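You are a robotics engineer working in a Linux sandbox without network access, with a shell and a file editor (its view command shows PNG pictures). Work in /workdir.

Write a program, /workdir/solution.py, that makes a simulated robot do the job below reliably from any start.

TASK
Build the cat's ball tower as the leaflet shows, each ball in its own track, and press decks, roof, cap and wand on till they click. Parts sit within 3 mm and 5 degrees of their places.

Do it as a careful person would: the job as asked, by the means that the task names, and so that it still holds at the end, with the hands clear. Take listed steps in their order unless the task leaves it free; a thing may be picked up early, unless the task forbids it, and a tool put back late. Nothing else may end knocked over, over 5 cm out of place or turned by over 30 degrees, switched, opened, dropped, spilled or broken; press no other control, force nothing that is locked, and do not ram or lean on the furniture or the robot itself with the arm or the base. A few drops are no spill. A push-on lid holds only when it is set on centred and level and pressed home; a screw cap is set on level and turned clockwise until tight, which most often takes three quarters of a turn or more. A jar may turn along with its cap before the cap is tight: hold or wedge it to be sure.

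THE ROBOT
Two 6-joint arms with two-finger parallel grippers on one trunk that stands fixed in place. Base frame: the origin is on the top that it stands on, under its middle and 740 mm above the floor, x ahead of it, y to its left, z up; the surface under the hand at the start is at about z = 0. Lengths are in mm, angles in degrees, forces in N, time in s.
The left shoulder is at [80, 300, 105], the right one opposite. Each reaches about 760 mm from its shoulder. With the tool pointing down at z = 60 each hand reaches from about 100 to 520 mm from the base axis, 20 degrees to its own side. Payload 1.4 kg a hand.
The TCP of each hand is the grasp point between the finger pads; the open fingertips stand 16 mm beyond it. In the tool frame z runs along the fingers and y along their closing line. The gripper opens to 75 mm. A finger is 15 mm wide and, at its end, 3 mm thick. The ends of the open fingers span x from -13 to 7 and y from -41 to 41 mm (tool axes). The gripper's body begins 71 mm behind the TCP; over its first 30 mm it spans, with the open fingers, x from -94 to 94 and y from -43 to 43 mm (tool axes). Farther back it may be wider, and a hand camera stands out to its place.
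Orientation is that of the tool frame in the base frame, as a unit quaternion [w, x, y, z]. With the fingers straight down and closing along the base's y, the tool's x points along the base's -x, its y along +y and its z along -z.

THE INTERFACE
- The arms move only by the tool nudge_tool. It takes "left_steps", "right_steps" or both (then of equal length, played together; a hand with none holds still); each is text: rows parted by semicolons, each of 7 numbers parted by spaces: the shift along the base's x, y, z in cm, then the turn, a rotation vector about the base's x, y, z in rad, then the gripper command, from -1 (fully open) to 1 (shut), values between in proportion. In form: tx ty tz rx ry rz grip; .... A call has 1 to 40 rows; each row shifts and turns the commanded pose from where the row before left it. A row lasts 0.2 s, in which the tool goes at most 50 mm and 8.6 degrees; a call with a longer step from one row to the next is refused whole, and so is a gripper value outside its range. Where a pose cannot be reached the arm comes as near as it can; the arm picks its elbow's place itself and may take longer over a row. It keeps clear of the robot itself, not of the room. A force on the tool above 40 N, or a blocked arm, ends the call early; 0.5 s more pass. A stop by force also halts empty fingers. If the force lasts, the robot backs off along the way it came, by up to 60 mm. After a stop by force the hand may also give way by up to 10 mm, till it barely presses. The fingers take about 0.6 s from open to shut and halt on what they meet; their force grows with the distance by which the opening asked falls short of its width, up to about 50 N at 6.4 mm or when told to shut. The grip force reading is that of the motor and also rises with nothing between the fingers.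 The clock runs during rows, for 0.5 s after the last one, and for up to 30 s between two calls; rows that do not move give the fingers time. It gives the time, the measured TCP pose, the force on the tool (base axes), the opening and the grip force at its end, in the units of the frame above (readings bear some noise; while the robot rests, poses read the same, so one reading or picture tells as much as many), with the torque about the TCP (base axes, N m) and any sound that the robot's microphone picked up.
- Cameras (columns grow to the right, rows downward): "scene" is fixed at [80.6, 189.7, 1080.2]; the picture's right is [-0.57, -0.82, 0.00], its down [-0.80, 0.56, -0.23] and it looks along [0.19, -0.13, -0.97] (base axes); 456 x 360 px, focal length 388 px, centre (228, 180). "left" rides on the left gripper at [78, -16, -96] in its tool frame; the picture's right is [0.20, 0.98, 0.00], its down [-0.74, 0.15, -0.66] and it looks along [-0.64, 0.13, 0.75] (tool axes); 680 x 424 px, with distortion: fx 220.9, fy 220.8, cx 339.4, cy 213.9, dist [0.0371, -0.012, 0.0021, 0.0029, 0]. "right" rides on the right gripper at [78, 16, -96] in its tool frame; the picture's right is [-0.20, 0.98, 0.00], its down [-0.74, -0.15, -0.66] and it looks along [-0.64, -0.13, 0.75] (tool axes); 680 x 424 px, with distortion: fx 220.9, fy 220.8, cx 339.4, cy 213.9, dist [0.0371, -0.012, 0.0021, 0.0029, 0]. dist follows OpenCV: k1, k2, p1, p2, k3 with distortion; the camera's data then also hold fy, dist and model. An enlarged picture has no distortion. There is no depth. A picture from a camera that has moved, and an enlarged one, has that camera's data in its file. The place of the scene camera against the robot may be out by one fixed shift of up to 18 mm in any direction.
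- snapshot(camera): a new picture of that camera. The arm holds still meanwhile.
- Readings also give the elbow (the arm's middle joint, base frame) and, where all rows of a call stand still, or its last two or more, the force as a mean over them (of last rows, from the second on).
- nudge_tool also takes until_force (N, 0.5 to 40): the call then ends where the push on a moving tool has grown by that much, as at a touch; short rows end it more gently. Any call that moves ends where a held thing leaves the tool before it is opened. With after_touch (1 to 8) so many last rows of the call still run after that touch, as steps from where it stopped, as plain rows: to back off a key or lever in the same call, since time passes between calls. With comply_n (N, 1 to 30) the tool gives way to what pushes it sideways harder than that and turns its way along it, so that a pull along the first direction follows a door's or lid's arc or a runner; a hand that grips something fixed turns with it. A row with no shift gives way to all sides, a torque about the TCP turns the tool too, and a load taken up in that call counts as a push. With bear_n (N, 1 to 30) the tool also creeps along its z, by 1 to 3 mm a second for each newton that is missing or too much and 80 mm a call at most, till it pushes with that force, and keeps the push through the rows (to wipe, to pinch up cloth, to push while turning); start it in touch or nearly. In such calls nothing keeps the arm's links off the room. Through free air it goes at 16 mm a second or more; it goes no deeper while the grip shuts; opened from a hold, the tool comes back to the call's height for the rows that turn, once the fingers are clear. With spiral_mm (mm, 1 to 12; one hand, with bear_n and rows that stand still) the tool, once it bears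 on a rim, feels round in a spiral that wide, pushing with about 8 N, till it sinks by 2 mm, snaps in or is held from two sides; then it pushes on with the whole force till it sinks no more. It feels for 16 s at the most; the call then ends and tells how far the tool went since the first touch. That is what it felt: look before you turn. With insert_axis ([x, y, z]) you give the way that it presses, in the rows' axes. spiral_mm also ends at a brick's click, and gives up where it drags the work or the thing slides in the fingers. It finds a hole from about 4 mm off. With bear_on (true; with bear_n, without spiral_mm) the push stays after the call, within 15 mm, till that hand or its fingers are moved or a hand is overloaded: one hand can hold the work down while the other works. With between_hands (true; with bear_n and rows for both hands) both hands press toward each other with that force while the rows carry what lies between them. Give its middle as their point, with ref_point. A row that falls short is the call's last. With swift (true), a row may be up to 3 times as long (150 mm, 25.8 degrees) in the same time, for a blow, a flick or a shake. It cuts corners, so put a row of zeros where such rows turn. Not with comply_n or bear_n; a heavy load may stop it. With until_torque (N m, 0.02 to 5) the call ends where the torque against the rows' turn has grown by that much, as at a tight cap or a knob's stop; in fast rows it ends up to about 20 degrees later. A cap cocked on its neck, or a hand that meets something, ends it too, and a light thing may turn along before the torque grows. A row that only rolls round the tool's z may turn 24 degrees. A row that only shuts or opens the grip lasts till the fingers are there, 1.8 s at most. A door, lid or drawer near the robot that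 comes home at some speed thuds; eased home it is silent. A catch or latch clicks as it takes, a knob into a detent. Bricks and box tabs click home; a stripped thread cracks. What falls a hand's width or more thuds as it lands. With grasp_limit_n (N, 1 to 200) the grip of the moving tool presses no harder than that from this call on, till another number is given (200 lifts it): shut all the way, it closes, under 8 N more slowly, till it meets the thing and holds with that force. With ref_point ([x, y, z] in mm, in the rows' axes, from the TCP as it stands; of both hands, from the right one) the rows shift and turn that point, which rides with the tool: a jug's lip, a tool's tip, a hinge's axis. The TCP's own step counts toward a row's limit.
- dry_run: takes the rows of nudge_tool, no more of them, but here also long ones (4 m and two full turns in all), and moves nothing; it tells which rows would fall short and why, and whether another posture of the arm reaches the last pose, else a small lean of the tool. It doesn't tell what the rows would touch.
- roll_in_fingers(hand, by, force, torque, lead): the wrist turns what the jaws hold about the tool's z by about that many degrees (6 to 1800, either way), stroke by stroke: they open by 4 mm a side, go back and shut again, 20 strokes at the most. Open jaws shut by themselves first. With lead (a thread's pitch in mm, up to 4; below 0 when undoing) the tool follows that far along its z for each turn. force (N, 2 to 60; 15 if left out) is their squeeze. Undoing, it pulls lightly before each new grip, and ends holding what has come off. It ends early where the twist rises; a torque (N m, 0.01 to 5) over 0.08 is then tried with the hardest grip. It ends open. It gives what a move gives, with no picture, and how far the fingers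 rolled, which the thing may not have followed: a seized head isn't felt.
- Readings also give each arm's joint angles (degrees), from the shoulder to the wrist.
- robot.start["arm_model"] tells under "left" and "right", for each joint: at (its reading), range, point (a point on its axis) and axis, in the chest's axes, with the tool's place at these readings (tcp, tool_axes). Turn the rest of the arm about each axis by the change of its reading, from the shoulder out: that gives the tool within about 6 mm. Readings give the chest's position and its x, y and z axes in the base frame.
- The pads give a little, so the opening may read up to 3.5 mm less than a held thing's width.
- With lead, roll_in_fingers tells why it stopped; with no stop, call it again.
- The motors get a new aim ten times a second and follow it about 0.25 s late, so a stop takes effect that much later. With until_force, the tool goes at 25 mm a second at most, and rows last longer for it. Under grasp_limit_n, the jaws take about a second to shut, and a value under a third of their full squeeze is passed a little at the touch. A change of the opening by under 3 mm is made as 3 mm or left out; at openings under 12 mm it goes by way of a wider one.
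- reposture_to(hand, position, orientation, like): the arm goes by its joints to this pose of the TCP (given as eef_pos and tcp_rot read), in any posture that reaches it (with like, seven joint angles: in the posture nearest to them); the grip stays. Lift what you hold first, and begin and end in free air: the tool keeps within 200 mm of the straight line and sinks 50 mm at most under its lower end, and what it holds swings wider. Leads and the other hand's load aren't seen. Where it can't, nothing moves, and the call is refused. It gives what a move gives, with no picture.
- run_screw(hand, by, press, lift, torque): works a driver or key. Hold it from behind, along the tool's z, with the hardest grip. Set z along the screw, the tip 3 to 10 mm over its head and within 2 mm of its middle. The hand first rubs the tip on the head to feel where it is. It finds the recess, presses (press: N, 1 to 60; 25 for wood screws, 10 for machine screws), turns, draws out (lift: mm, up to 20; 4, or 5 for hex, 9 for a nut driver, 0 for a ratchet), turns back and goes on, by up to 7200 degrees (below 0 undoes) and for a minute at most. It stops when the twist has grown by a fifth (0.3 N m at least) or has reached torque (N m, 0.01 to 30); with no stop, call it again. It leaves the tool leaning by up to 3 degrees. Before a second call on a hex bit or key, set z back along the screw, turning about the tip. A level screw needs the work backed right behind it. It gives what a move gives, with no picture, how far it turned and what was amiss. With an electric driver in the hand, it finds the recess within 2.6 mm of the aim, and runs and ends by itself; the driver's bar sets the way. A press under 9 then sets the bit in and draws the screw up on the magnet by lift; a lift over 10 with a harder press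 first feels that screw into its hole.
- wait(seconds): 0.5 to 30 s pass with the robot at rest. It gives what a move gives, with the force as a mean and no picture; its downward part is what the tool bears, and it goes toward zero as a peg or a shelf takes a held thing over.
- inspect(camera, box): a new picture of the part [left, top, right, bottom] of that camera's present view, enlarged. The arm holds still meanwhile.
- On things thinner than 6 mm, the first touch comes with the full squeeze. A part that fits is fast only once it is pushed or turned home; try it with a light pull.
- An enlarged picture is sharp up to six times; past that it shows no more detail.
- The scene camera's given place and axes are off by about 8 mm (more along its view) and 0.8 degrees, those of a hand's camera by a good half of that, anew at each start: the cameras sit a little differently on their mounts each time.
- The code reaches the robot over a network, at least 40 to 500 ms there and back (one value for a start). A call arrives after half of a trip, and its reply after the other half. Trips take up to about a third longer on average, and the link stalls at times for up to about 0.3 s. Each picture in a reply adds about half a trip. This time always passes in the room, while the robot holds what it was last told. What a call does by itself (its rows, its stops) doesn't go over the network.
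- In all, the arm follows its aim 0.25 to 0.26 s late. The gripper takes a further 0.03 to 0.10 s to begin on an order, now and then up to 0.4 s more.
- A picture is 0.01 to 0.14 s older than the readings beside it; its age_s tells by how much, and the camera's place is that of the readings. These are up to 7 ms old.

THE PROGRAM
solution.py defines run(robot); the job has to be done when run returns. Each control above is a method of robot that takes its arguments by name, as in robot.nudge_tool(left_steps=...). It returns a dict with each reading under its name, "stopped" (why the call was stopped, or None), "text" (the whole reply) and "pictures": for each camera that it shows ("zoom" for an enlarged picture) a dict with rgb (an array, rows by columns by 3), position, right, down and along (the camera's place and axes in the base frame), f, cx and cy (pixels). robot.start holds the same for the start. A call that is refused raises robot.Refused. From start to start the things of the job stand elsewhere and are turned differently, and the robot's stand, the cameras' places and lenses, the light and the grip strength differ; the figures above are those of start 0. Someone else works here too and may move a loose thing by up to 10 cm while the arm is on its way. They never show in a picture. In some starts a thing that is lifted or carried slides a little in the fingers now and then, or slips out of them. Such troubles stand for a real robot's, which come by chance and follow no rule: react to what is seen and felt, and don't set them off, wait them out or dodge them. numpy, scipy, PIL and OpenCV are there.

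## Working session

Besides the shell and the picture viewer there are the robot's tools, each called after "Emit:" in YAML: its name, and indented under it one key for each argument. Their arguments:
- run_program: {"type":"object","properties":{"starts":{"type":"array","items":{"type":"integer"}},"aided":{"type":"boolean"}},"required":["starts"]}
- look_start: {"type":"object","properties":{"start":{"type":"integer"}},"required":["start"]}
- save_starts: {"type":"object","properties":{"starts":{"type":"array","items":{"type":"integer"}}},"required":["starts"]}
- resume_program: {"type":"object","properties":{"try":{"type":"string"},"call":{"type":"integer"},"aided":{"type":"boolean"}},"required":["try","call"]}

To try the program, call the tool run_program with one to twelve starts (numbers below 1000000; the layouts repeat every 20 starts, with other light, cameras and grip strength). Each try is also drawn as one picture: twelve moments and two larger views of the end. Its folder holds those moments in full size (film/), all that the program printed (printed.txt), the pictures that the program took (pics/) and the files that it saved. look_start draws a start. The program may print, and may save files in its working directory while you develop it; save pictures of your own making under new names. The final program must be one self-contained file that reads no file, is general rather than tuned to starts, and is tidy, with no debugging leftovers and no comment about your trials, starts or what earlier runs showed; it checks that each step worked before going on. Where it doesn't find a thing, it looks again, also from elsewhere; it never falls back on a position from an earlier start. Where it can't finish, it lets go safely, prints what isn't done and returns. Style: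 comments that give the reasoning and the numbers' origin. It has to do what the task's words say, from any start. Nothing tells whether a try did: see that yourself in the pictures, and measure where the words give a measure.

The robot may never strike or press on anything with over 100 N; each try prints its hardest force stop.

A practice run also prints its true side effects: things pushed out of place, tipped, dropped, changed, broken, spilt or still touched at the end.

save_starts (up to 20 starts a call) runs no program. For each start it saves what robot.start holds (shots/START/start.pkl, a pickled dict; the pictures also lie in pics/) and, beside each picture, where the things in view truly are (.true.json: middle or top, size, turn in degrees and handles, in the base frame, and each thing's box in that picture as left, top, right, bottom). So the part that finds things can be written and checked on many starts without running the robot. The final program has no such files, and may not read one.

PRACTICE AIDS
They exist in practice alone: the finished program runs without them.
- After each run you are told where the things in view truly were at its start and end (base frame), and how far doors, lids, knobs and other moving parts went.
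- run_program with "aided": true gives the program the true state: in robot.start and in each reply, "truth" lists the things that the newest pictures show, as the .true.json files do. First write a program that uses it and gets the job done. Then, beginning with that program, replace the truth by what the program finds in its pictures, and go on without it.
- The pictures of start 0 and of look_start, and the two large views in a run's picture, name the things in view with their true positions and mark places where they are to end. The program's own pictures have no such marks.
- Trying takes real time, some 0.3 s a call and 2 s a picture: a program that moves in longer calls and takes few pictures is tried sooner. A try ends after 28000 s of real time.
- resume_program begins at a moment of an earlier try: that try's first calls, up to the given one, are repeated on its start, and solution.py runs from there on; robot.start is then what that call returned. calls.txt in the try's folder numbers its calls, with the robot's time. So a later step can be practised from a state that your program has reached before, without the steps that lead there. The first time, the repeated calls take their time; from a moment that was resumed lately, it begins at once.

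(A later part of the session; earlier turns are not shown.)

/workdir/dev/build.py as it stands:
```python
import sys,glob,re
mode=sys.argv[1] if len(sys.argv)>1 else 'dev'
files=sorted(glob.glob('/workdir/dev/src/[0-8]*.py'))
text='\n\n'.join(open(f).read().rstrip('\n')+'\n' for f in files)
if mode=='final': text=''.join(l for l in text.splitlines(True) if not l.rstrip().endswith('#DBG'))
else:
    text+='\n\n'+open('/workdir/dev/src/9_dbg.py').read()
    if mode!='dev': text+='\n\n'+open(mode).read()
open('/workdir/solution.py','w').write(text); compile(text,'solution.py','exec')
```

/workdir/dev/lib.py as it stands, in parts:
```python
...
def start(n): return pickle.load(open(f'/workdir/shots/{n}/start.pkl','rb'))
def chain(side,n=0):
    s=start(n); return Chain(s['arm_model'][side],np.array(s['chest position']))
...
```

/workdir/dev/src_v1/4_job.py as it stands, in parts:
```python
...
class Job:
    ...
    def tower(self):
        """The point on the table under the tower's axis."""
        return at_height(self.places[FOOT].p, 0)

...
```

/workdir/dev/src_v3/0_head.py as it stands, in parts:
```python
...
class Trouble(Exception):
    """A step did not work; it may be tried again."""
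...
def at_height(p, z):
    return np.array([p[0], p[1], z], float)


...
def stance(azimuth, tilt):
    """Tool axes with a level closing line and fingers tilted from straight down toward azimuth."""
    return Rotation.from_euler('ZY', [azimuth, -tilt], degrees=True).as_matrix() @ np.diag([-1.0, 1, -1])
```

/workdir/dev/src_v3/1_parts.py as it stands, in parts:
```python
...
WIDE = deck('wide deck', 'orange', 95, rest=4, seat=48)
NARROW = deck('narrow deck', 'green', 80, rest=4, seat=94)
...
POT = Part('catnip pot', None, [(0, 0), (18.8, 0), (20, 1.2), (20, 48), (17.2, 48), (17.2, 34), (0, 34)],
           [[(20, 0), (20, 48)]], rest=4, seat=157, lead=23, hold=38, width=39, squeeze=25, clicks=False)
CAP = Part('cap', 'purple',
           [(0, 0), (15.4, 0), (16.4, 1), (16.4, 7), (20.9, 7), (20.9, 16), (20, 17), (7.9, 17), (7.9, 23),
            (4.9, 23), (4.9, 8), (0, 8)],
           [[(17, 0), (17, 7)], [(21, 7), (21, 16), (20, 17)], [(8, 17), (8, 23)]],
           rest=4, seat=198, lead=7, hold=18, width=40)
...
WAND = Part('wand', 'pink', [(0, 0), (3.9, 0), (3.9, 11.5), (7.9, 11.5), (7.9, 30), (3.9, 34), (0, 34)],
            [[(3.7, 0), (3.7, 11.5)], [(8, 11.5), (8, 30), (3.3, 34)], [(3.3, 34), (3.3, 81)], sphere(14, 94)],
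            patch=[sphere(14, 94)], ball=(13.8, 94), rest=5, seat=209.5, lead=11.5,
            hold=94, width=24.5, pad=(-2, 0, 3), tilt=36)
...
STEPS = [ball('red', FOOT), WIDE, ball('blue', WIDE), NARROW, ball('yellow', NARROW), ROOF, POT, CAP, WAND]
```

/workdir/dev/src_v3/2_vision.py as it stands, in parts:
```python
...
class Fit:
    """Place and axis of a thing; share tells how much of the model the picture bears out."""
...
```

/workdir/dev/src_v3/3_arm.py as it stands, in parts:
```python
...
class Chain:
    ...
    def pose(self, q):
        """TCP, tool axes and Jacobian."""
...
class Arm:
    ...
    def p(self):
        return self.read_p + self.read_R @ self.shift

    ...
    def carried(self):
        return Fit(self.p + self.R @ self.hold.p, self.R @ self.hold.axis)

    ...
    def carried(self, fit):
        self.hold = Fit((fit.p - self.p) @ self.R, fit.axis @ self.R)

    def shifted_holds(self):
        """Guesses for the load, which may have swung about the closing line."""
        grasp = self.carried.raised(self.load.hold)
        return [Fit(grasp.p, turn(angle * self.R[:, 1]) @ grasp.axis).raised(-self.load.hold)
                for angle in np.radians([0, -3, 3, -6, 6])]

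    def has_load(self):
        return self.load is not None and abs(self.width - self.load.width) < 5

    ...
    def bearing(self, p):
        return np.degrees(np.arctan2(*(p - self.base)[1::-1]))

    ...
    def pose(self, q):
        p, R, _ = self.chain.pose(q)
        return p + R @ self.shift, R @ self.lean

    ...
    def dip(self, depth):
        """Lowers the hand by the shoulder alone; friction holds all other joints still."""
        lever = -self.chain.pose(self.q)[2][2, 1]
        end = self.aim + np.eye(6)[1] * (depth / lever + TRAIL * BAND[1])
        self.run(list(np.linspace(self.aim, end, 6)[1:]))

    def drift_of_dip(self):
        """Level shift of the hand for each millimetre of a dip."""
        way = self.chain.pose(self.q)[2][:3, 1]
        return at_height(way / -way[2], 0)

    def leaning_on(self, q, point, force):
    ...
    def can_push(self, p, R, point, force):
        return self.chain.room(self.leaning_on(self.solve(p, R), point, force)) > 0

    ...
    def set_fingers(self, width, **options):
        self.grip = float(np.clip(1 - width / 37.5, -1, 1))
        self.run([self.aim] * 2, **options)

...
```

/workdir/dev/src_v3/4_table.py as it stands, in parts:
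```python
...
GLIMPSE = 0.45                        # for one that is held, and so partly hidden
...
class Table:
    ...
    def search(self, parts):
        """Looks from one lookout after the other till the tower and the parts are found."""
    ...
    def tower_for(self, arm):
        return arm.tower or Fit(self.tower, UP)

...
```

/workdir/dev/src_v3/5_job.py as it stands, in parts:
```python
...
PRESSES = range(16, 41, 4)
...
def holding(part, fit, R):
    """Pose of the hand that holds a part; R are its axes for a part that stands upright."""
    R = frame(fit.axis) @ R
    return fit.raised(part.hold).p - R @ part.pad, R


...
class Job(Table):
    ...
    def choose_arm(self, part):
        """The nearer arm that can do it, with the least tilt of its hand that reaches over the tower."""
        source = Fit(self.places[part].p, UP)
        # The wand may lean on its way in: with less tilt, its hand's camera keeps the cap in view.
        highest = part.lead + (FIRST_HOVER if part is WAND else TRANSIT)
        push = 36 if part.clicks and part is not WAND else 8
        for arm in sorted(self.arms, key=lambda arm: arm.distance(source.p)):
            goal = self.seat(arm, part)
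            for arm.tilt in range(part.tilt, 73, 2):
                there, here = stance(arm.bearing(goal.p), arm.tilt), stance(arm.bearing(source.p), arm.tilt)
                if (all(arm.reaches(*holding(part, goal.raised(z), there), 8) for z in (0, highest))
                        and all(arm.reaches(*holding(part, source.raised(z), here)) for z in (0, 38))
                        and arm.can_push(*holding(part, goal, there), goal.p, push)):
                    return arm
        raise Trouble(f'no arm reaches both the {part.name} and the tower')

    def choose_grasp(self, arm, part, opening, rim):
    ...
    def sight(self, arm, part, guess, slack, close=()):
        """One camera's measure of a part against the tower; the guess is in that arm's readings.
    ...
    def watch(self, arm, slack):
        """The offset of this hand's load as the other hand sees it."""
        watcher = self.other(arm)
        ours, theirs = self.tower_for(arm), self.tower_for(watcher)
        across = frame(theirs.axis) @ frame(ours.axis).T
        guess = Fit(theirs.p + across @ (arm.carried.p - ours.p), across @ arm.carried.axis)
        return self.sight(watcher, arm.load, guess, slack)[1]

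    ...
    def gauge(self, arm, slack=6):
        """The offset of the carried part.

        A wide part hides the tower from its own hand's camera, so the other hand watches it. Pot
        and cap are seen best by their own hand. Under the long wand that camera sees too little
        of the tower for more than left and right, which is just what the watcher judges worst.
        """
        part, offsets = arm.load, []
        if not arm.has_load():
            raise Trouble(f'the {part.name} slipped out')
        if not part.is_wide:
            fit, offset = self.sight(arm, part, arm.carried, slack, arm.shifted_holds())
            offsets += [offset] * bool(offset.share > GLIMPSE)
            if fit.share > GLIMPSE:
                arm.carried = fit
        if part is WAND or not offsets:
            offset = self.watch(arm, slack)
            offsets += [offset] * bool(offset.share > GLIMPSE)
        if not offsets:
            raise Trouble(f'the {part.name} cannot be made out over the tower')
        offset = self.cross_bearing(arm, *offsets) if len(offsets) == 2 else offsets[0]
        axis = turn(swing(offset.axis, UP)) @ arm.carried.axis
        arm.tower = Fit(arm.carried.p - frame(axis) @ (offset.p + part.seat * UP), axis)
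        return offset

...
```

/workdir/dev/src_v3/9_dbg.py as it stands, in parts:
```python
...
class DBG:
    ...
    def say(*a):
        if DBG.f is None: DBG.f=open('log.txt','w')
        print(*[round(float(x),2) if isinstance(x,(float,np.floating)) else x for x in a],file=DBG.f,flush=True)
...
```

```bash
cd /workdir; python3 - <<'E'
import re
def sub(f,a,b):
    s=open(f).read(); assert s.count(a)==1,(f,a,s.count(a)); open(f,'w').write(s.replace(a,b))
f='dev/src/3_arm.py'
sub(f,'''        """Level shift of the hand for each millimetre of a dip."""
        way = self.chain.pose(self.q)[2][:3, 1]
        return at_height(way / -way[2], 0)
''','''        """Level shift of the load's underside for each millimetre of a dip."""
        shoulder = self.chain.pose(self.q)[2][:, 1]
        way = shoulder[:3] + np.cross(shoulder[3:], self.carried.p - self.p)
        return at_height(way / -way[2], 0)
''')
f='dev/src/5_job.py'
sub(f,'''        A wide part hides the tower from its own hand's camera, so the other hand watches it. Pot
        and cap are seen best by their own hand. Under the long wand that camera sees too little
        of the tower for more than left and right, which is just what the watcher judges worst.
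        """
        part, offsets = arm.load, []
        if not arm.has_load():
            raise Trouble(f'the {part.name} slipped out')
        if not part.is_wide:
            fit, offset = self.sight(arm, part, arm.carried, slack, arm.shifted_holds())
            offsets += [offset] * bool(offset.share > GLIMPSE)
            if fit.share > GLIMPSE:
                arm.carried = fit
        if part is WAND or not offsets:
            offset = self.watch(arm, slack)
            offsets += [offset] * bool(offset.share > GLIMPSE)
        if not offsets:
''','''        A wide part hides the tower from its own hand's camera, so the other hand watches it. Pot
        and cap are seen best by their own hand. Under the long wand that camera sees the tower
        only in the last 25 mm, and too little of it for more than left and right, which is just
        what the watcher judges worst.
        """
        part, offsets = arm.load, []
        if not arm.has_load():
            raise Trouble(f'the {part.name} slipped out')
        gap = arm.carried.p[2] - self.tower_for(arm).p[2] - part.seat - part.lead
        if part in (POT, CAP) or (part is WAND and gap < 25):
            fit, offset = self.sight(arm, part, arm.carried, slack, arm.shifted_holds())
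            if fit.share > GLIMPSE:
                arm.carried = fit
            if offset.share > GLIMPSE:
                offsets.append(offset)
        if part is WAND or not offsets:
            offset = self.watch(arm, slack)
            if offset.share > GLIMPSE:
                offsets.append(offset)
        if not offsets:
''')
sub(f,'''            for arm.tilt in range(part.tilt, 73, 2):
                there, here = stance(arm.bearing(goal.p), arm.tilt), stance(arm.bearing(source.p), arm.tilt)
''','''            for tilt in range(part.tilt, 73, 2):
                there, here = stance(arm.bearing(goal.p), tilt), stance(arm.bearing(source.p), tilt)
''')
sub(f,'''                        and arm.can_push(*holding(part, goal, there), goal.p, push)):
                    return arm
''','''                        and arm.can_push(*holding(part, goal, there), goal.p, push)):
                    arm.tilt = tilt
                    return arm
''')
E
grep -n "snap" runs/020_start28/log.txt | cut -c1-200 | tail -2; grep -B6 -A6 "heard: snap" runs/020_start28/log.txt | tail -13 | cut -c1-170
```

```text
288:     . 514.2 r 4 [372.9  53.8 215. ] e [38.5 44.5 86.6] [ 17.8 -16.    0. ] F [-0.1 -1.7 17. ] w 39.3  heard: snap
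344:     . 603.1 r 4 [389.8  73.1 262.7] e [ 44.9  52.5 120.6] [ 23.5 -20.7  -0.1] F [ 0.2 -0.3  1.3] w 22.4 stopped in row 4 (right hand): the arm was blocked; the commanded pose is now the measured 
     . 592.5 r 9 [390.5  72.2 270.3] e [-2.2 -0.4 -1.3] [-0.5 -0.1  0.3] F [-0.2 -0.1 -0.7] w 74.6 
tower right [5.4 6.5 0.2] 0.23 0.85 TRUE [379.0, 62.0] 0.0 tilt 0 [v123]
   sight right wand [-1.3 -1.3  0.8] [-1.   0.9] 0.96 0.94 surprise [-1.  -1.1  0.7] TRUE [380.0, 62.0] 211.0 tilt 0 TRUE [379.0, 62.0] 0.0 tilt 0 [v124]
     . 595.7 r 2 [390.7  72.  265.1] e [-2.  -0.6 -1.2] [-0.4  0.   0.3] F [-0.6 -0.7 -0.2] w 22.4 
     . 599.3 r 14 [388.9  70.4 259.8] e [24.9 28.8 82.6] [ 14.6 -13.3   0.3] F [-0.5 -0.8 13.6] w 22.4 
     . 601.0 r 4 [388.   70.6 256.8] e [33.3 39.3 98.1] [ 18.1 -16.6   0.4] F [ 0.2 -0.4 17.9] w 22.4 
     . 603.1 r 4 [389.8  73.1 262.7] e [ 44.9  52.5 120.6] [ 23.5 -20.7  -0.1] F [ 0.2 -0.3  1.3] w 22.4 stopped in row 4 (right hand): the arm was blocked; the commanded
     . 604.2 r 1 [389.7  73.2 263.2] e [-1.9 -1.2 -2.2] [-0.3  0.3 -0.2] F [-2.8 -2.4  0.6] w 22.4  stops so far: 1
     . 606.3 r 2 [390.   72.9 263.7] e [-1.6 -1.5 -1.7] [-0.1  0.3 -0.2] F [2.1 1.  1.9] w 74.9  stops so far: 1
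     . 609.6 r 12 [370.4  49.  327.9] e [  1.2   0.4 -13.7] [-1.7  1.5 -0.1] F [2.8 2.6 4.3] w 74.9  stops so far: 1
   sight left wand [ 0.6 -0.3 -0.5] [-0.4 -0.9] 0.94 0.94 surprise [ 0.7 -0.6 -0.3] TRUE [379.0, 62.0] 210.0 tilt 0 TRUE [379.0, 62.0] 0.0 tilt 0 [v125]
     . 616.8 l 26 [270.7 354.2 166.7] e [1.9 1.3 1.4] [ 0.  -0.4  0.3] F [1.1 0.1 1.4] w 74.9  stops so far: 1
     . 624.8 r 35 [ 270.8 -354.5  156.6] e [ -0.9  -1.6 -12.1] [ 1.   2.3 -0.1] F [ 1.  -1.3  1.4] w 74.9  stops so far: 1
```

```bash
cd /workdir; sed -n 344p runs/020_start28/log.txt; cat runs/020_start28/printed.txt; grep -l "blocked" runs/0{17,18,19,20}_start*/log.txt; python3 - <<'E'
import glob,re
# press statistics: commanded lead and force at the snap
for d in sorted(glob.glob('/workdir/runs/0[12][089]_start*/log.txt')):
    if '/010' in d: continue
    L=open(d).read().split('\n'); out=[]
    for k,l in enumerate(L):
        if l.startswith('SNAP wand') or l.startswith('SNAP cap'):
            m=re.search(r' e \[([^\]]*)\] \[([^\]]*)\] F \[([^\]]*)\]',L[k-1])
            import numpy as np
            e,r,F=[np.array(x.split(),float) for x in m.groups()]
            out.append(f"{l.split()[1]} {l.split()[2]}: {np.linalg.norm(e):.0f}mm {np.linalg.norm(r):.0f}deg F{F[2]:.0f}")
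    print(d.split('/')[3],' | '.join(out))
E
```

```text
     . 603.1 r 4 [389.8  73.1 262.7] e [ 44.9  52.5 120.6] [ 23.5 -20.7  -0.1] F [ 0.2 -0.3  1.3] w 22.4 stopped in row 4 (right hand): the arm was blocked; the commanded pose is now the measured one heard: snap stops so far: 1 stopped in row 4 (right hand): the arm was blocked; the commanded pose is now the measured one
runs/020_start28/log.txt
018_start10 cap 16: 62mm 15deg F14 | wand 20: 79mm 20deg F15
018_start11 cap 24: 88mm 23deg F21 | wand 28: 116mm 30deg F24
018_start12 cap 16: 60mm 15deg F14 | wand 24: 100mm 25deg F20
018_start13 cap 20: 67mm 17deg F18 | wand 28: 101mm 27deg F22
018_start15 
018_start18 cap 16: 52mm 14deg F14 | wand 24: 92mm 24deg F20
018_start4 cap 16: 91mm 21deg F13
018_start5 
018_start6 cap 16: 60mm 15deg F15 | wand 28: 109mm 29deg F20
018_start7 cap 20: 66mm 18deg F18 | wand 20: 81mm 20deg F17
018_start8 cap 16: 90mm 20deg F16 | wand 20: 114mm 25deg F16
018_start9 
019_start15 cap 20: 89mm 22deg F17 | wand 24: 110mm 26deg F20
019_start4 cap 16: 91mm 21deg F15 | wand 20: 109mm 25deg F17
019_start5 cap 16: 60mm 15deg F14 | wand 24: 100mm 25deg F17
019_start9 cap 20: 80mm 20deg F16 | wand 20: 85mm 21deg F18
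020_start20 cap 16: 66mm 17deg F14 | wand 24: 101mm 26deg F19
020_start21 cap 24: 82mm 21deg F23 | wand 20: 79mm 20deg F18
020_start22 cap 24: 74mm 20deg F21 | wand 28: 109mm 28deg F21
020_start23 cap 16: 48mm 13deg F15 | wand 20: 68mm 18deg F17
020_start26 cap 20: 71mm 18deg F15 | wand 20: 81mm 20deg F15
020_start27 cap 20: 63mm 17deg F19 | wand 24: 93mm 24deg F19
020_start28 cap 20: 105mm 24deg F17
020_start30 cap 28: 100mm 26deg F22 | wand 24: 94mm 23deg F20
020_start34 cap 20: 75mm 20deg F18 | wand 24: 93mm 24deg F18
020_start36 cap 20: 65mm 17deg F16 | wand 24: 97mm 25deg F20
020_start37 cap 20: 66mm 17deg F18 | wand 20: 77mm 19deg F18
020_start39 cap 20: 73mm 18deg F18 | wand 20: 81mm 20deg F15
```

```bash
cd /workdir; cat > dev/exp7.py <<'E'
# ---- fault injection, keyed by the foot's true place
_run2=run
def run(robot):
    foot=[t for t in robot.start['truth'] if t['name']=='ball tower foot'][0]['centre']
    key=(round(foot[0]),round(foot[1]))
    modes={(379,62):'weak',(325,-99):'weak',(365,-41):'shift',(372,-54):'hoverdrop',(362,-56):'liftdrop',(373,-41):'giveup',(320,-38):'highdrop',(337,5):'waydrop'}
    mode=min(modes.items(),key=lambda kv:abs(kv[0][0]-key[0])+abs(kv[0][1]-key[1]))[1]
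    DBG.say('MODE',mode); done=set()
    def once(*k):
        if k in done: return False
        done.add(k); DBG.say('INJECT',k[0],k[1].name); return True
    def drop(arm):
        arm.set_fingers(arm.width+22); arm.set_fingers(0)
    def wrap(name,fn):
        old=getattr(Job,name); setattr(Job,name,lambda self,*a,**k: fn(old,self,*a,**k))
    if mode=='weak':
        def f(old,self,arm,forces):
            if forces is PRESSES and once('weak',arm.load): forces=[6]
            return old(self,arm,forces)
        wrap('press',f)
    if mode=='shift':
        def move(self,d):
            self.tower=self.tower+d
            for a in self.arms:
                if a.tower: a.tower=Fit(a.tower.p+d,a.tower.axis)
        def f(old,self,arm,part):
            old(self,arm,part)
            if part in (STEPS[0],WIDE,POT,WAND) and once('shift',part): move(self,np.array({STEPS[0]:[0,90,0],WIDE:[-30,-80,0],POT:[20,-70,0],WAND:[-60,40,0]}[part]))
        wrap('grasp',f)
        def g(old,self,part):
            if part in (NARROW,CAP) and once('shift',part): move(self,np.array([0,95,0]) if part is CAP else np.array([40,-90,0]))
            return old(self,part)
        wrap('step',g)
    if mode=='hoverdrop':
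        def f(old,self,arm,part):
            o=old(self,arm,part)
            if part is not WAND and once('drop',part): drop(arm)
            return o
        wrap('line_up',f)
    if mode=='liftdrop':
        def f(old,self,arm):
            if once('drop',arm.load): drop(arm)
            return old(self,arm)
        wrap('see_load',f)
    if mode=='giveup':
        def f(old,self,arm,part):
            if part is NARROW: raise Trouble('injected')
            return old(self,arm,part)
        wrap('line_up',f)
    if mode=='highdrop':
        n={}
        def f(old,self,arm):
            n[arm.load]=n.get(arm.load,0)+1
            if n[arm.load]==2 and once('drop',arm.load): drop(arm)
            return old(self,arm)
        wrap('see_load',f)
    if mode=='waydrop':
        def f(old,self,arm,p,R,toward=None):
            if arm.load and arm.load in (STEPS[0],STEPS[4],WIDE,CAP) and once('drop',arm.load):
                old(self,arm,at_height(0.7*arm.p+0.3*p,arm.p[2]+15),arm.R); drop(arm)
            return old(self,arm,p,R,toward)
        wrap('travel',f)
    _run2(robot)
E
python3 dev/build.py dev/exp7.py
```

```text
(no output)
```

Emit:
run_program:
  starts: [8,3,0,1,2,6,7,10]
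  aided: true

```text
start 8: the program ran to its end; ended at 278 s after 142 calls; force stops 0; side effects: none; picture: runs/021_start8/film.png
truly, at the start (base frame, mm): ball tower foot middle [379.0, 62.0, 30.0], turned -86.0 degrees; track ball middle [282.0, 390.0, 22.0], turned -90.0 degrees; track ball middle [282.0, 320.0, 22.0], turned -90.0 degrees; track ball middle [282.0, 250.0, 22.0], turned -90.0 degrees; catnip pot middle [272.0, -137.0, 28.0], turned -99.0 degrees; wide deck middle [435.0, 320.0, 33.0], turned -90.0 degrees; narrow deck middle [447.0, -230.0, 33.0], turned -99.0 degrees; tower roof middle [293.0, -270.0, 24.0], turned -99.0 degrees; vented cap middle [343.0, -148.0, 16.0], turned -99.0 degrees; teaser wand middle [484.0, -346.0, 59.0], turned -99.0 degrees; parts tray middle [390.0, 320.0, 7.0], turned -90.0 degrees; parts tray middle [379.0, -240.0, 9.0], turned -99.0 degrees; leaflet middle [667.0, 355.0, 133.0], turned -89.0 degrees; orange t-shirt middle [673.0, -41.0, 32.0], its own corners (two of the hem, then the upper outer ends) [[594.0, -45.0, 1.0], [666.0, -37.0, 1.0], [722.0, -139.0, 1.0], [618.0, 36.0, 1.0]], the middle of its top edge [757.0, -64.0, 5.0], 21% lying open
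truly, at the end (base frame, mm): ball tower foot middle [379.0, 62.0, 30.0], turned -86.0 degrees; track ball middle [308.0, 115.0, 24.0], turned -149.0 degrees; track ball middle [282.0, 320.0, 22.0], turned -90.0 degrees; track ball middle [282.0, 250.0, 22.0], turned -90.0 degrees; catnip pot middle [272.0, -137.0, 28.0], turned -99.0 degrees; wide deck middle [379.0, 62.0, 78.0], turned -130.0 degrees; narrow deck middle [447.0, -230.0, 33.0], turned -99.0 degrees; tower roof middle [293.0, -270.0, 24.0], turned -99.0 degrees; vented cap middle [343.0, -148.0, 16.0], turned -99.0 degrees; teaser wand middle [484.0, -346.0, 59.0], turned -99.0 degrees; parts tray middle [390.0, 320.0, 7.0], turned -90.0 degrees; parts tray middle [379.0, -240.0, 9.0], turned -99.0 degrees; leaflet middle [667.0, 355.0, 133.0], turned -89.0 degrees
Trouble with the wide deck: the wide deck is not home.
Trouble with the wide deck: the tower is nowhere to be seen.
Trouble with the wide deck: the tower is nowhere to be seen.
Trouble with the wide deck: the tower is nowhere to be seen.
Trouble with the wide deck: the tower is nowhere to be seen.
Trouble with the wide deck: the tower is nowhere to be seen.
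Not done: wide deck, blue ball, narrow deck, yellow ball, roof, catnip pot, cap, wand

start 3: the program ran to its end; ended at 227 s after 146 calls; force stops 0; side effects: none; picture: runs/021_start3/film.png
truly, at the start (base frame, mm): ball tower foot middle [325.0, -99.0, 30.0], turned -85.0 degrees; track ball middle [232.0, 240.0, 22.0], turned -90.0 degrees; track ball middle [232.0, 170.0, 22.0], turned -90.0 degrees; track ball middle [232.0, 100.0, 22.0], turned -90.0 degrees; catnip pot middle [235.0, -282.0, 28.0], turned -99.0 degrees; wide deck middle [385.0, 170.0, 33.0], turned -90.0 degrees; narrow deck middle [412.0, -374.0, 33.0], turned -99.0 degrees; tower roof middle [258.0, -414.0, 24.0], turned -99.0 degrees; vented cap middle [306.0, -292.0, 16.0], turned -99.0 degrees; teaser wand middle [449.0, -489.0, 59.0], turned -99.0 degrees; parts tray middle [343.0, -384.0, 9.0], turned -99.0 degrees; parts tray middle [340.0, 170.0, 7.0], turned -90.0 degrees; leaflet middle [617.0, 162.0, 133.0], turned -88.0 degrees; orange t-shirt middle [623.0, -191.0, 32.0], its own corners (two of the hem, then the upper outer ends) [[544.0, -195.0, 1.0], [616.0, -187.0, 1.0], [672.0, -289.0, 1.0], [568.0, -114.0, 1.0]], the middle of its top edge [707.0, -214.0, 5.0], 21% lying open
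truly, at the end (base frame, mm): ball tower foot middle [325.0, -99.0, 30.0], turned -85.0 degrees; track ball middle [277.0, -24.0, 24.0], turned -87.0 degrees; track ball middle [232.0, 170.0, 22.0], turned -90.0 degrees; track ball middle [232.0, 100.0, 22.0], turned -90.0 degrees; catnip pot middle [235.0, -282.0, 28.0], turned -99.0 degrees; wide deck middle [325.0, -99.0, 78.0], turned -125.0 degrees; narrow deck middle [412.0, -374.0, 33.0], turned -99.0 degrees; tower roof middle [258.0, -414.0, 24.0], turned -99.0 degrees; vented cap middle [306.0, -292.0, 16.0], turned -99.0 degrees; teaser wand middle [449.0, -489.0, 59.0], turned -99.0 degrees; parts tray middle [343.0, -384.0, 9.0], turned -99.0 degrees; parts tray middle [340.0, 170.0, 7.0], turned -90.0 degrees; leaflet middle [617.0, 162.0, 133.0], turned -88.0 degrees; orange t-shirt middle [623.0, -191.0, 32.0], its own corners (two of the hem, then the upper outer ends) [[544.0, -195.0, 1.0], [616.0, -187.0, 1.0], [672.0, -289.0, 1.0], [568.0, -114.0, 1.0]], the middle of its top edge [707.0, -214.0, 5.0], 21% lying open
Trouble with the wide deck: the wide deck is not home.
Trouble with the wide deck: the tower is nowhere to be seen.
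Trouble with the wide deck: the tower is nowhere to be seen.
Trouble with the wide deck: the tower is nowhere to be seen.
Trouble with the wide deck: the tower is nowhere to be seen.
Trouble with the wide deck: the tower is nowhere to be seen.
Not done: wide deck, blue ball, narrow deck, yellow ball, roof, catnip pot, cap, wand

start 0: the program ran to its end; ended at 737 s after 352 calls; force stops 0; side effects: none; picture: runs/021_start0/film.png
truly, at the start (base frame, mm): ball tower foot middle [365.0, -41.0, 30.0], turned -103.0 degrees; track ball middle [279.0, 303.0, 22.0], turned -90.0 degrees; track ball middle [279.0, 233.0, 22.0], turned -90.0 degrees; track ball middle [279.0, 163.0, 22.0], turned -90.0 degrees; catnip pot middle [257.0, -262.0, 28.0], turned -89.0 degrees; wide deck middle [432.0, 232.0, 33.0], turned -90.0 degrees; narrow deck middle [446.0, -323.0, 33.0], turned -89.0 degrees; tower roof middle [302.0, -389.0, 24.0], turned -89.0 degrees; vented cap middle [329.0, -260.0, 16.0], turned -89.0 degrees; parts tray middle [387.0, 232.0, 7.0], turned -90.0 degrees; parts tray middle [381.0, -344.0, 9.0], turned -89.0 degrees; leaflet middle [657.0, 228.0, 133.0], turned -90.0 degrees; orange t-shirt middle [673.0, -141.0, 32.0], its own corners (two of the hem, then the upper outer ends) [[594.0, -145.0, 1.0], [666.0, -137.0, 1.0], [722.0, -239.0, 1.0], [618.0, -64.0, 1.0]], the middle of its top edge [757.0, -164.0, 5.0], 21% lying open
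truly, at the end (base frame, mm): ball tower foot middle [365.0, -41.0, 30.0], turned -103.0 degrees; track ball middle [306.0, 25.0, 24.0], turned -139.0 degrees; track ball middle [317.0, 14.0, 70.0], turned -120.0 degrees; track ball middle [326.0, 3.0, 116.0], turned -105.0 degrees; catnip pot middle [365.0, -40.0, 181.0], turned -22.0 degrees; wide deck middle [365.0, -41.0, 77.0], turned -127.0 degrees; narrow deck middle [365.0, -41.0, 123.0], turned -46.0 degrees; tower roof middle [365.0, -41.0, 160.0], turned -26.0 degrees; vented cap middle [365.0, -40.0, 210.0], turned -129.0 degrees; teaser wand middle [365.0, -40.0, 264.0], turned -31.0 degrees; parts tray middle [381.0, -344.0, 9.0], turned -89.0 degrees; parts tray middle [387.0, 232.0, 7.0], turned -90.0 degrees; leaflet middle [657.0, 228.0, 133.0], turned -90.0 degrees
Trouble with the red ball: the tower is not where it was.
Trouble with the wide deck: the wide deck cannot be made out over the tower.
Trouble with the wide deck: the tower is nowhere to be seen.
Trouble with the catnip pot: the tower is not where it was.
Trouble with the wand: the wand cannot be made out over the tower.

start 1: the program ran to its end; ended at 571 s after 333 calls; force stops 0; side effects: none; picture: runs/021_start1/film.png
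truly, at the start (base frame, mm): ball tower foot middle [372.0, -54.0, 30.0], turned -92.0 degrees; track ball middle [274.0, 274.0, 22.0], turned -87.0 degrees; track ball middle [278.0, 204.0, 22.0], turned -87.0 degrees; track ball middle [283.0, 134.0, 22.0], turned -87.0 degrees; catnip pot middle [266.0, -239.0, 28.0], turned -95.0 degrees; wide deck middle [431.0, 213.0, 33.0], turned -87.0 degrees; narrow deck middle [447.0, -321.0, 33.0], turned -95.0 degrees; tower roof middle [296.0, -370.0, 24.0], turned -95.0 degrees; vented cap middle [338.0, -246.0, 16.0], turned -95.0 degrees; teaser wand middle [491.0, -433.0, 59.0], turned -95.0 degrees; parts tray middle [380.0, -335.0, 9.0], turned -95.0 degrees; parts tray middle [386.0, 210.0, 7.0], turned -87.0 degrees; leaflet middle [664.0, 256.0, 133.0], turned -90.0 degrees; orange t-shirt middle [673.0, -141.0, 32.0], its own corners (two of the hem, then the upper outer ends) [[594.0, -145.0, 1.0], [666.0, -137.0, 1.0], [722.0, -239.0, 1.0], [618.0, -64.0, 1.0]], the middle of its top edge [757.0, -164.0, 5.0], 21% lying open
truly, at the end (base frame, mm): ball tower foot middle [372.0, -55.0, 30.0], turned -92.0 degrees; track ball middle [312.0, 10.0, 24.0], turned -119.0 degrees; track ball middle [321.0, 0.0, 70.0], turned -113.0 degrees; track ball middle [332.0, -12.0, 116.0], turned -100.0 degrees; catnip pot middle [372.0, -54.0, 181.0], turned -36.0 degrees; wide deck middle [372.0, -55.0, 77.0], turned -123.0 degrees; narrow deck middle [372.0, -55.0, 123.0], turned -56.0 degrees; tower roof middle [372.0, -55.0, 160.0], turned -39.0 degrees; vented cap middle [372.0, -54.0, 210.0], turned -122.0 degrees; teaser wand middle [372.0, -54.0, 264.0], turned -40.0 degrees; parts tray middle [380.0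, -335.0, 9.0], turned -95.0 degrees; parts tray middle [386.0, 210.0, 7.0], turned -87.0 degrees; leaflet middle [664.0, 256.0, 133.0], turned -90.0 degrees
Trouble with the catnip pot: the catnip pot slipped out.
Trouble with the cap: the cap slipped out.

start 2: the program ran to its end; ended at 1000 s after 519 calls; force stops 0; side effects: none; picture: runs/021_start2/film.png
truly, at the start (base frame, mm): ball tower foot middle [362.0, -56.0, 30.0], turned -75.0 degrees; track ball middle [282.0, 290.0, 22.0], turned -90.0 degrees; track ball middle [282.0, 220.0, 22.0], turned -90.0 degrees; catnip pot middle [257.0, -274.0, 28.0], turned -85.0 degrees; wide deck middle [435.0, 220.0, 33.0], turned -90.0 degrees; narrow deck middle [449.0, -323.0, 33.0], turned -85.0 degrees; tower roof middle [309.0, -398.0, 24.0], turned -85.0 degrees; vented cap middle [328.0, -268.0, 16.0], turned -85.0 degrees; parts tray middle [385.0, -349.0, 9.0], turned -85.0 degrees; parts tray middle [390.0, 220.0, 7.0], turned -90.0 degrees; leaflet middle [671.0, 213.0, 133.0], turned -91.0 degrees; orange t-shirt middle [673.0, -141.0, 32.0], its own corners (two of the hem, then the upper outer ends) [[594.0, -145.0, 1.0], [666.0, -137.0, 1.0], [722.0, -239.0, 1.0], [618.0, -64.0, 1.0]], the middle of its top edge [757.0, -164.0, 5.0], 21% lying open
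truly, at the end (base frame, mm): ball tower foot middle [362.0, -56.0, 30.0], turned -75.0 degrees; track ball middle [305.0, 10.0, 24.0], turned -161.0 degrees; track ball middle [314.0, -1.0, 70.0], turned 115.0 degrees; catnip pot middle [362.0, -56.0, 181.0], turned -14.0 degrees; wide deck middle [362.0, -56.0, 77.0], turned -127.0 degrees; narrow deck middle [362.0, -56.0, 123.0], turned -44.0 degrees; tower roof middle [362.0, -56.0, 160.0], turned -24.0 degrees; vented cap middle [362.0, -56.0, 210.0], turned 19.0 degrees; teaser wand middle [362.0, -56.0, 264.0], turned -44.0 degrees; parts tray middle [385.0, -349.0, 9.0], turned -85.0 degrees; parts tray middle [390.0, 220.0, 7.0], turned -90.0 degrees; leaflet middle [671.0, 213.0, 133.0], turned -91.0 degrees
Trouble with the red ball: the red ball slipped out.
Trouble with the wide deck: the wide deck slipped out.
Trouble with the blue ball: the blue ball slipped out.
Trouble with the narrow deck: the narrow deck slipped out.
Trouble with the yellow ball: the yellow ball slipped out.
Trouble with the roof: the roof slipped out.
Trouble with the catnip pot: the catnip pot slipped out.
Trouble with the cap: the cap slipped out.
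Trouble with the wand: the wand slipped out.

start 6: the program ran to its end; ended at 312 s after 169 calls; force stops 0; side effects: none; picture: runs/021_start6/film.png
truly, at the start (base frame, mm): ball tower foot middle [373.0, -41.0, 30.0], turned -84.0 degrees; track ball middle [282.0, 290.0, 22.0], turned -90.0 degrees; track ball middle [282.0, 150.0, 22.0], turned -90.0 degrees; catnip pot middle [273.0, -219.0, 28.0], turned -93.0 degrees; wide deck middle [435.0, 220.0, 33.0], turned -90.0 degrees; narrow deck middle [458.0, -293.0, 33.0], turned -93.0 degrees; tower roof middle [309.0, -349.0, 24.0], turned -93.0 degrees; vented cap middle [345.0, -222.0, 16.0], turned -93.0 degrees; parts tray middle [391.0, -310.0, 9.0], turned -93.0 degrees; parts tray middle [390.0, 220.0, 7.0], turned -90.0 degrees; leaflet middle [670.0, 204.0, 133.0], turned -90.0 degrees; orange t-shirt middle [673.0, -141.0, 32.0], its own corners (two of the hem, then the upper outer ends) [[594.0, -145.0, 1.0], [666.0, -137.0, 1.0], [722.0, -239.0, 1.0], [618.0, -64.0, 1.0]], the middle of its top edge [757.0, -164.0, 5.0], 21% lying open
truly, at the end (base frame, mm): ball tower foot middle [373.0, -41.0, 30.0], turned -84.0 degrees; track ball middle [311.0, 22.0, 24.0], turned -135.0 degrees; track ball middle [322.0, 11.0, 70.0], turned -118.0 degrees; track ball middle [282.0, 150.0, 22.0], turned -90.0 degrees; catnip pot middle [273.0, -219.0, 28.0], turned -93.0 degrees; wide deck middle [373.0, -41.0, 77.0], turned -125.0 degrees; narrow deck middle [461.0, -289.0, 33.0], turned -94.0 degrees; tower roof middle [309.0, -349.0, 24.0], turned -93.0 degrees; vented cap middle [345.0, -222.0, 16.0], turned -93.0 degrees; teaser wand middle [507.0, -403.0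, 59.0], turned -93.0 degrees; parts tray middle [391.0, -310.0, 9.0], turned -93.0 degrees; parts tray middle [390.0, 220.0, 7.0], turned -90.0 degrees; leaflet middle [670.0, 204.0, 133.0], turned -90.0 degrees
Trouble with the narrow deck: the right arm stopped short (stopped in row 10 (right hand): the held thing left the tool; the commanded pose is now the measured one).
Trouble with the narrow deck: injected.
Trouble with the narrow deck: injected.
Trouble with the narrow deck: injected.
Trouble with the narrow deck: injected.
Trouble with the narrow deck: injected.
Not done: narrow deck, yellow ball, roof, catnip pot, cap, wand

start 7: the program ran to its end; ended at 230 s after 128 calls; force stops 0; side effects: none; picture: runs/021_start7/film.png
truly, at the start (base frame, mm): ball tower foot middle [320.0, -38.0, 30.0], turned -94.0 degrees; track ball middle [232.0, 290.0, 22.0], turned -90.0 degrees; track ball middle [232.0, 220.0, 22.0], turned -90.0 degrees; track ball middle [232.0, 150.0, 22.0], turned -90.0 degrees; catnip pot middle [231.0, -236.0, 28.0], turned -88.0 degrees; wide deck middle [385.0, 220.0, 33.0], turned -90.0 degrees; narrow deck middle [421.0, -296.0, 33.0], turned -88.0 degrees; tower roof middle [277.0, -363.0, 24.0], turned -88.0 degrees; vented cap middle [303.0, -234.0, 16.0], turned -88.0 degrees; teaser wand middle [478.0, -403.0, 59.0], turned -88.0 degrees; parts tray middle [356.0, -318.0, 9.0], turned -88.0 degrees; parts tray middle [340.0, 220.0, 7.0], turned -90.0 degrees; leaflet middle [623.0, 262.0, 133.0], turned -89.0 degrees; orange t-shirt middle [623.0, -141.0, 32.0], its own corners (two of the hem, then the upper outer ends) [[544.0, -145.0, 1.0], [616.0, -137.0, 1.0], [672.0, -239.0, 1.0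], [568.0, -64.0, 1.0]], the middle of its top edge [707.0, -164.0, 5.0], 21% lying open
truly, at the end (base frame, mm): ball tower foot middle [320.0, -38.0, 30.0], turned -94.0 degrees; track ball middle [265.0, 32.0, 24.0], turned -98.0 degrees; track ball middle [232.0, 220.0, 22.0], turned -90.0 degrees; track ball middle [232.0, 150.0, 22.0], turned -90.0 degrees; catnip pot middle [231.0, -236.0, 28.0], turned -88.0 degrees; wide deck middle [320.0, -38.0, 78.0], turned -128.0 degrees; narrow deck middle [421.0, -296.0, 33.0], turned -88.0 degrees; tower roof middle [277.0, -363.0, 24.0], turned -88.0 degrees; vented cap middle [303.0, -234.0, 16.0], turned -88.0 degrees; teaser wand middle [478.0, -403.0, 59.0], turned -88.0 degrees; parts tray middle [356.0, -318.0, 9.0], turned -88.0 degrees; parts tray middle [340.0, 220.0, 7.0], turned -90.0 degrees; leaflet middle [623.0, 262.0, 133.0], turned -89.0 degrees; orange t-shirt middle [623.0, -141.0, 32.0], its own corners (two of the hem, then the upper outer ends) [[544.0, -145.0, 1.0], [616.0, -137.0, 1.0], [672.0, -239.0, 1.0], [568.0, -64.0, 1.0]], the middle of its top edge [707.0, -164.0, 5.0], 21% lying open
Trouble with the red ball: the red ball slipped out.
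Trouble with the wide deck: the wide deck slipped out.
Trouble with the wide deck: the tower is nowhere to be seen.
Trouble with the wide deck: the tower is nowhere to be seen.
Trouble with the wide deck: the tower is nowhere to be seen.
Trouble with the wide deck: the tower is nowhere to be seen.
Trouble with the wide deck: the tower is nowhere to be seen.
Not done: wide deck, blue ball, narrow deck, yellow ball, roof, catnip pot, cap, wand

start 10: the program ran to its end; ended at 791 s after 431 calls; force stops 0; side effects: none; picture: runs/021_start10/film.png
truly, at the start (base frame, mm): ball tower foot middle [337.0, 5.0, 30.0], turned 173.0 degrees; track ball middle [282.0, 340.0, 22.0], turned -90.0 degrees; track ball middle [282.0, 270.0, 22.0], turned -90.0 degrees; track ball middle [282.0, 200.0, 22.0], turned -90.0 degrees; catnip pot middle [266.0, -183.0, 28.0], turned -99.0 degrees; wide deck middle [435.0, 270.0, 33.0], turned -90.0 degrees; narrow deck middle [442.0, -276.0, 33.0], turned -99.0 degrees; tower roof middle [288.0, -316.0, 24.0], turned -99.0 degrees; vented cap middle [337.0, -194.0, 16.0], turned -99.0 degrees; teaser wand middle [478.0, -390.0, 59.0], turned -99.0 degrees; parts tray middle [390.0, 270.0, 7.0], turned -90.0 degrees; parts tray middle [373.0, -285.0, 9.0], turned -99.0 degrees; leaflet middle [661.0, 257.0, 133.0], turned -90.0 degrees; orange t-shirt middle [673.0, -91.0, 32.0], its own corners (two of the hem, then the upper outer ends) [[594.0, -95.0, 1.0], [666.0, -87.0, 1.0], [722.0, -189.0, 1.0], [618.0, -14.0, 1.0]], the middle of its top edge [757.0, -114.0, 5.0], 21% lying open
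truly, at the end (base frame, mm): ball tower foot middle [337.0, 5.0, 30.0], turned 173.0 degrees; track ball middle [278.0, 71.0, 24.0], turned -17.0 degrees; track ball middle [288.0, 59.0, 70.0], turned -132.0 degrees; track ball middle [297.0, 48.0, 116.0], turned -116.0 degrees; catnip pot middle [337.0, 6.0, 181.0], turned -81.0 degrees; wide deck middle [337.0, 5.0, 77.0], turned -121.0 degrees; narrow deck middle [337.0, 5.0, 123.0], turned -56.0 degrees; tower roof middle [337.0, 5.0, 160.0], turned -49.0 degrees; vented cap middle [337.0, 6.0, 210.0], turned -170.0 degrees; teaser wand middle [337.0, 6.0, 264.0], turned -40.0 degrees; parts tray middle [373.0, -285.0, 9.0], turned -99.0 degrees; parts tray middle [390.0, 271.0, 7.0], turned -90.0 degrees; leaflet middle [661.0, 257.0, 133.0], turned -90.0 degrees
Trouble with the red ball: the red ball slipped out.
Trouble with the wide deck: the wide deck slipped out.
Trouble with the yellow ball: the yellow ball slipped out.
Trouble with the cap: the cap slipped out.
```

```bash
cd /workdir; grep "^track" runs/021_start2/log.txt | cut -c1-220; grep -n -A14 "wand slipped" runs/021_start2/log.txt | cut -c1-170; grep -n -A12 "INJECT drop wide" runs/021_start1/log.txt | cut -c1-170
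```

```text
track right red ball 0.33 0.02 1.0 0.84 [[304.0, 10.0, 24.0], [282.0, 220.0, 22.0], [282.0, 150.0, 22.0]] [v34]
track right blue ball 0.21 0.03 1.0 0.84 [[304.0, 10.0, 24.0], [314.0, -1.0, 70.0], [282.0, 150.0, 22.0]] [v70]
track right yellow ball 0.35 0.01 0.95 0.88 [[304.0, 10.0, 24.0], [314.0, -1.0, 70.0], [324.0, -13.0, 116.0]] [v105]
507:TROUBLE the wand slipped out
508-     . 881.2 r 2 [ 508.  -425.1  137.8] e [ 0.9  1.5 -6.4] [0.4 0.5 0.4] F [-1.8  0.3 -3. ] w 19.9 
509-     . 883.9 r 10 [ 508.5 -424.9  183.5] e [1.5 1.1 1.6] [ 0.2 -0.5  0.2] F [-3.5  0.6 -2.2] w 19.9 
510-     . 885.6 r 2 [ 508.6 -424.8  183.6] e [1.6 1.2 1.7] [ 0.1 -0.6  0.2] F [-0.3  0.5 -0.6] w 75.0 
511-     . 891.1 l 24 [272.1 263.6 167.4] e [-1.7  1.  -1.6] [-0.1  0.3  0.2] F [-0.5  0.4 -0.4] w 75.0 
512-     . 896.0 r 19 [ 272.6 -264.2  163.5] e [ 1.3 -0.2 -0.8] [0.3 0.3 0.3] F [ 0.4 -0.6 -0.6] w 75.0 
513-     . 899.4 l 12 [237.5 178.8 167.2] e [-2.7 -0.1 -1.8] [-0.4  0.4  0.1] F [-0.3  0.6  0. ] w 75.0 
514-     . 902.8 r 12 [ 240.5 -180.5  164.3] e [2.1 0.7 0. ] [0.5 0.3 0.3] F [ 1.4 -1.   0.6] w 75.0 
515-scan right wand [ 538.7 -427.7    5. ] 0.79 -> [ 529.2 -422.4    9.5] 3.56 0.74 TRUE [512.0, -427.0] 5.0 tilt 0 [v172]
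516-===== wand right 44
517-     . 907.8 l 18 [258.7  76.5 333.4] e [ 0.2  1.  -5. ] [0.4 0.8 0.1] F [0.2 0.2 0.2] w 75.0 
518-tower left [-1.7 -1.7  0.3] 0.13 0.87 TRUE [362.0, -56.0] 0.0 tilt 0 [v173]
519-     . 913.4 r 20 [ 473.9 -409.   162.3] e [-0.8  2.1  0.2] [0.2 0.1 0.1] F [-1.7  1.2  0.3] w 75.0 
520-see right wand [ 515.8 -429.6    5.8] [-20.6  -3.3   0.8] 3.68 0.82 TRUE [512.0, -427.0] 5.0 tilt 0 [v174]
521-grasp wand tilt 44 azimuth -0.0 room 71.12 113
72:INJECT drop wide deck
73-     . 89.1 l 2 [371.3 -44.8 104.3] e [-1.6  1.3 -0.5] [0.1 0.4 0.1] F [-1.2  3.1 -1.5] w 72.6 
74-     . 90.3 l 2 [371.7 -44.4 105.2] e [-1.2  1.7  0.4] [0.3 0.3 0.2] F [-5.   6.1 -0.1] w 50.2 
75-     . 91.9 l 5 [372.2 -44.4 103.8] e [-0.5  1.6 13.6] [-0.8 -0.8  0.2] F [-5.2  7.2 -0.3] w 50.2 
76-     . 94.3 l 9 [372.  -44.3 103.4] e [-2.   1.3 14.1] [-0.4 -0.3  0.2] F [ 3.4 -2.6  7.7] w 50.2 
77-   sight right wide deck [-0.1 -0.4  1.8] [ 0.3 -0.4] 0.85 0.89 surprise [  0.   -0.3 -13.5] TRUE [372.0, -55.0] 49.0 tilt 0 TRUE [372.0, -54.0] 0.0 tilt 0 [v36]
78-     . 97.3 l 8 [371.8 -43.5 101.9] e [ 16.  -19.1  51.9] [-8.1 -6.6  0.2] F [-3.8  3.8 12.4] w 50.2 
79-     . 98.5 l 3 [371.5 -43.4 101.4] e [ 20.7 -25.1  63.6] [-10.1  -8.4   0.2] F [ 0.1 -0.2 19.5] w 50.2 
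80-     . 99.7 l 3 [371.1 -42.6  99.9] e [ 25.7 -30.6  73.8] [-11.8 -10.1   0.2] F [-2.8  3.4 20.6] w 50.2  heard: snap
81-SNAP wide deck 24 [-2.8  3.4 20.6]
82-     . 102.0 l 9 [372.3 -43.7 102.8] e [-0.1  0.3  2.7] [-0.6  0.3  0.2] F [-3.1  3.3  1.2] w 50.2 
83-     . 103.2 l 2 [372.2 -43.8 102.9] e [-0.2  0.2  2.8] [-0.7  0.2  0.2] F [-1.9  0.6 -1.5] w 75.1 
84-     . 105.4 l 8 [374.2 -45.4 152.5] e [ 0.8 -0.3  4.5] [-0.7 -0.3  0.2] F [-3.5  4.6 -3.6] w 75.1 
```

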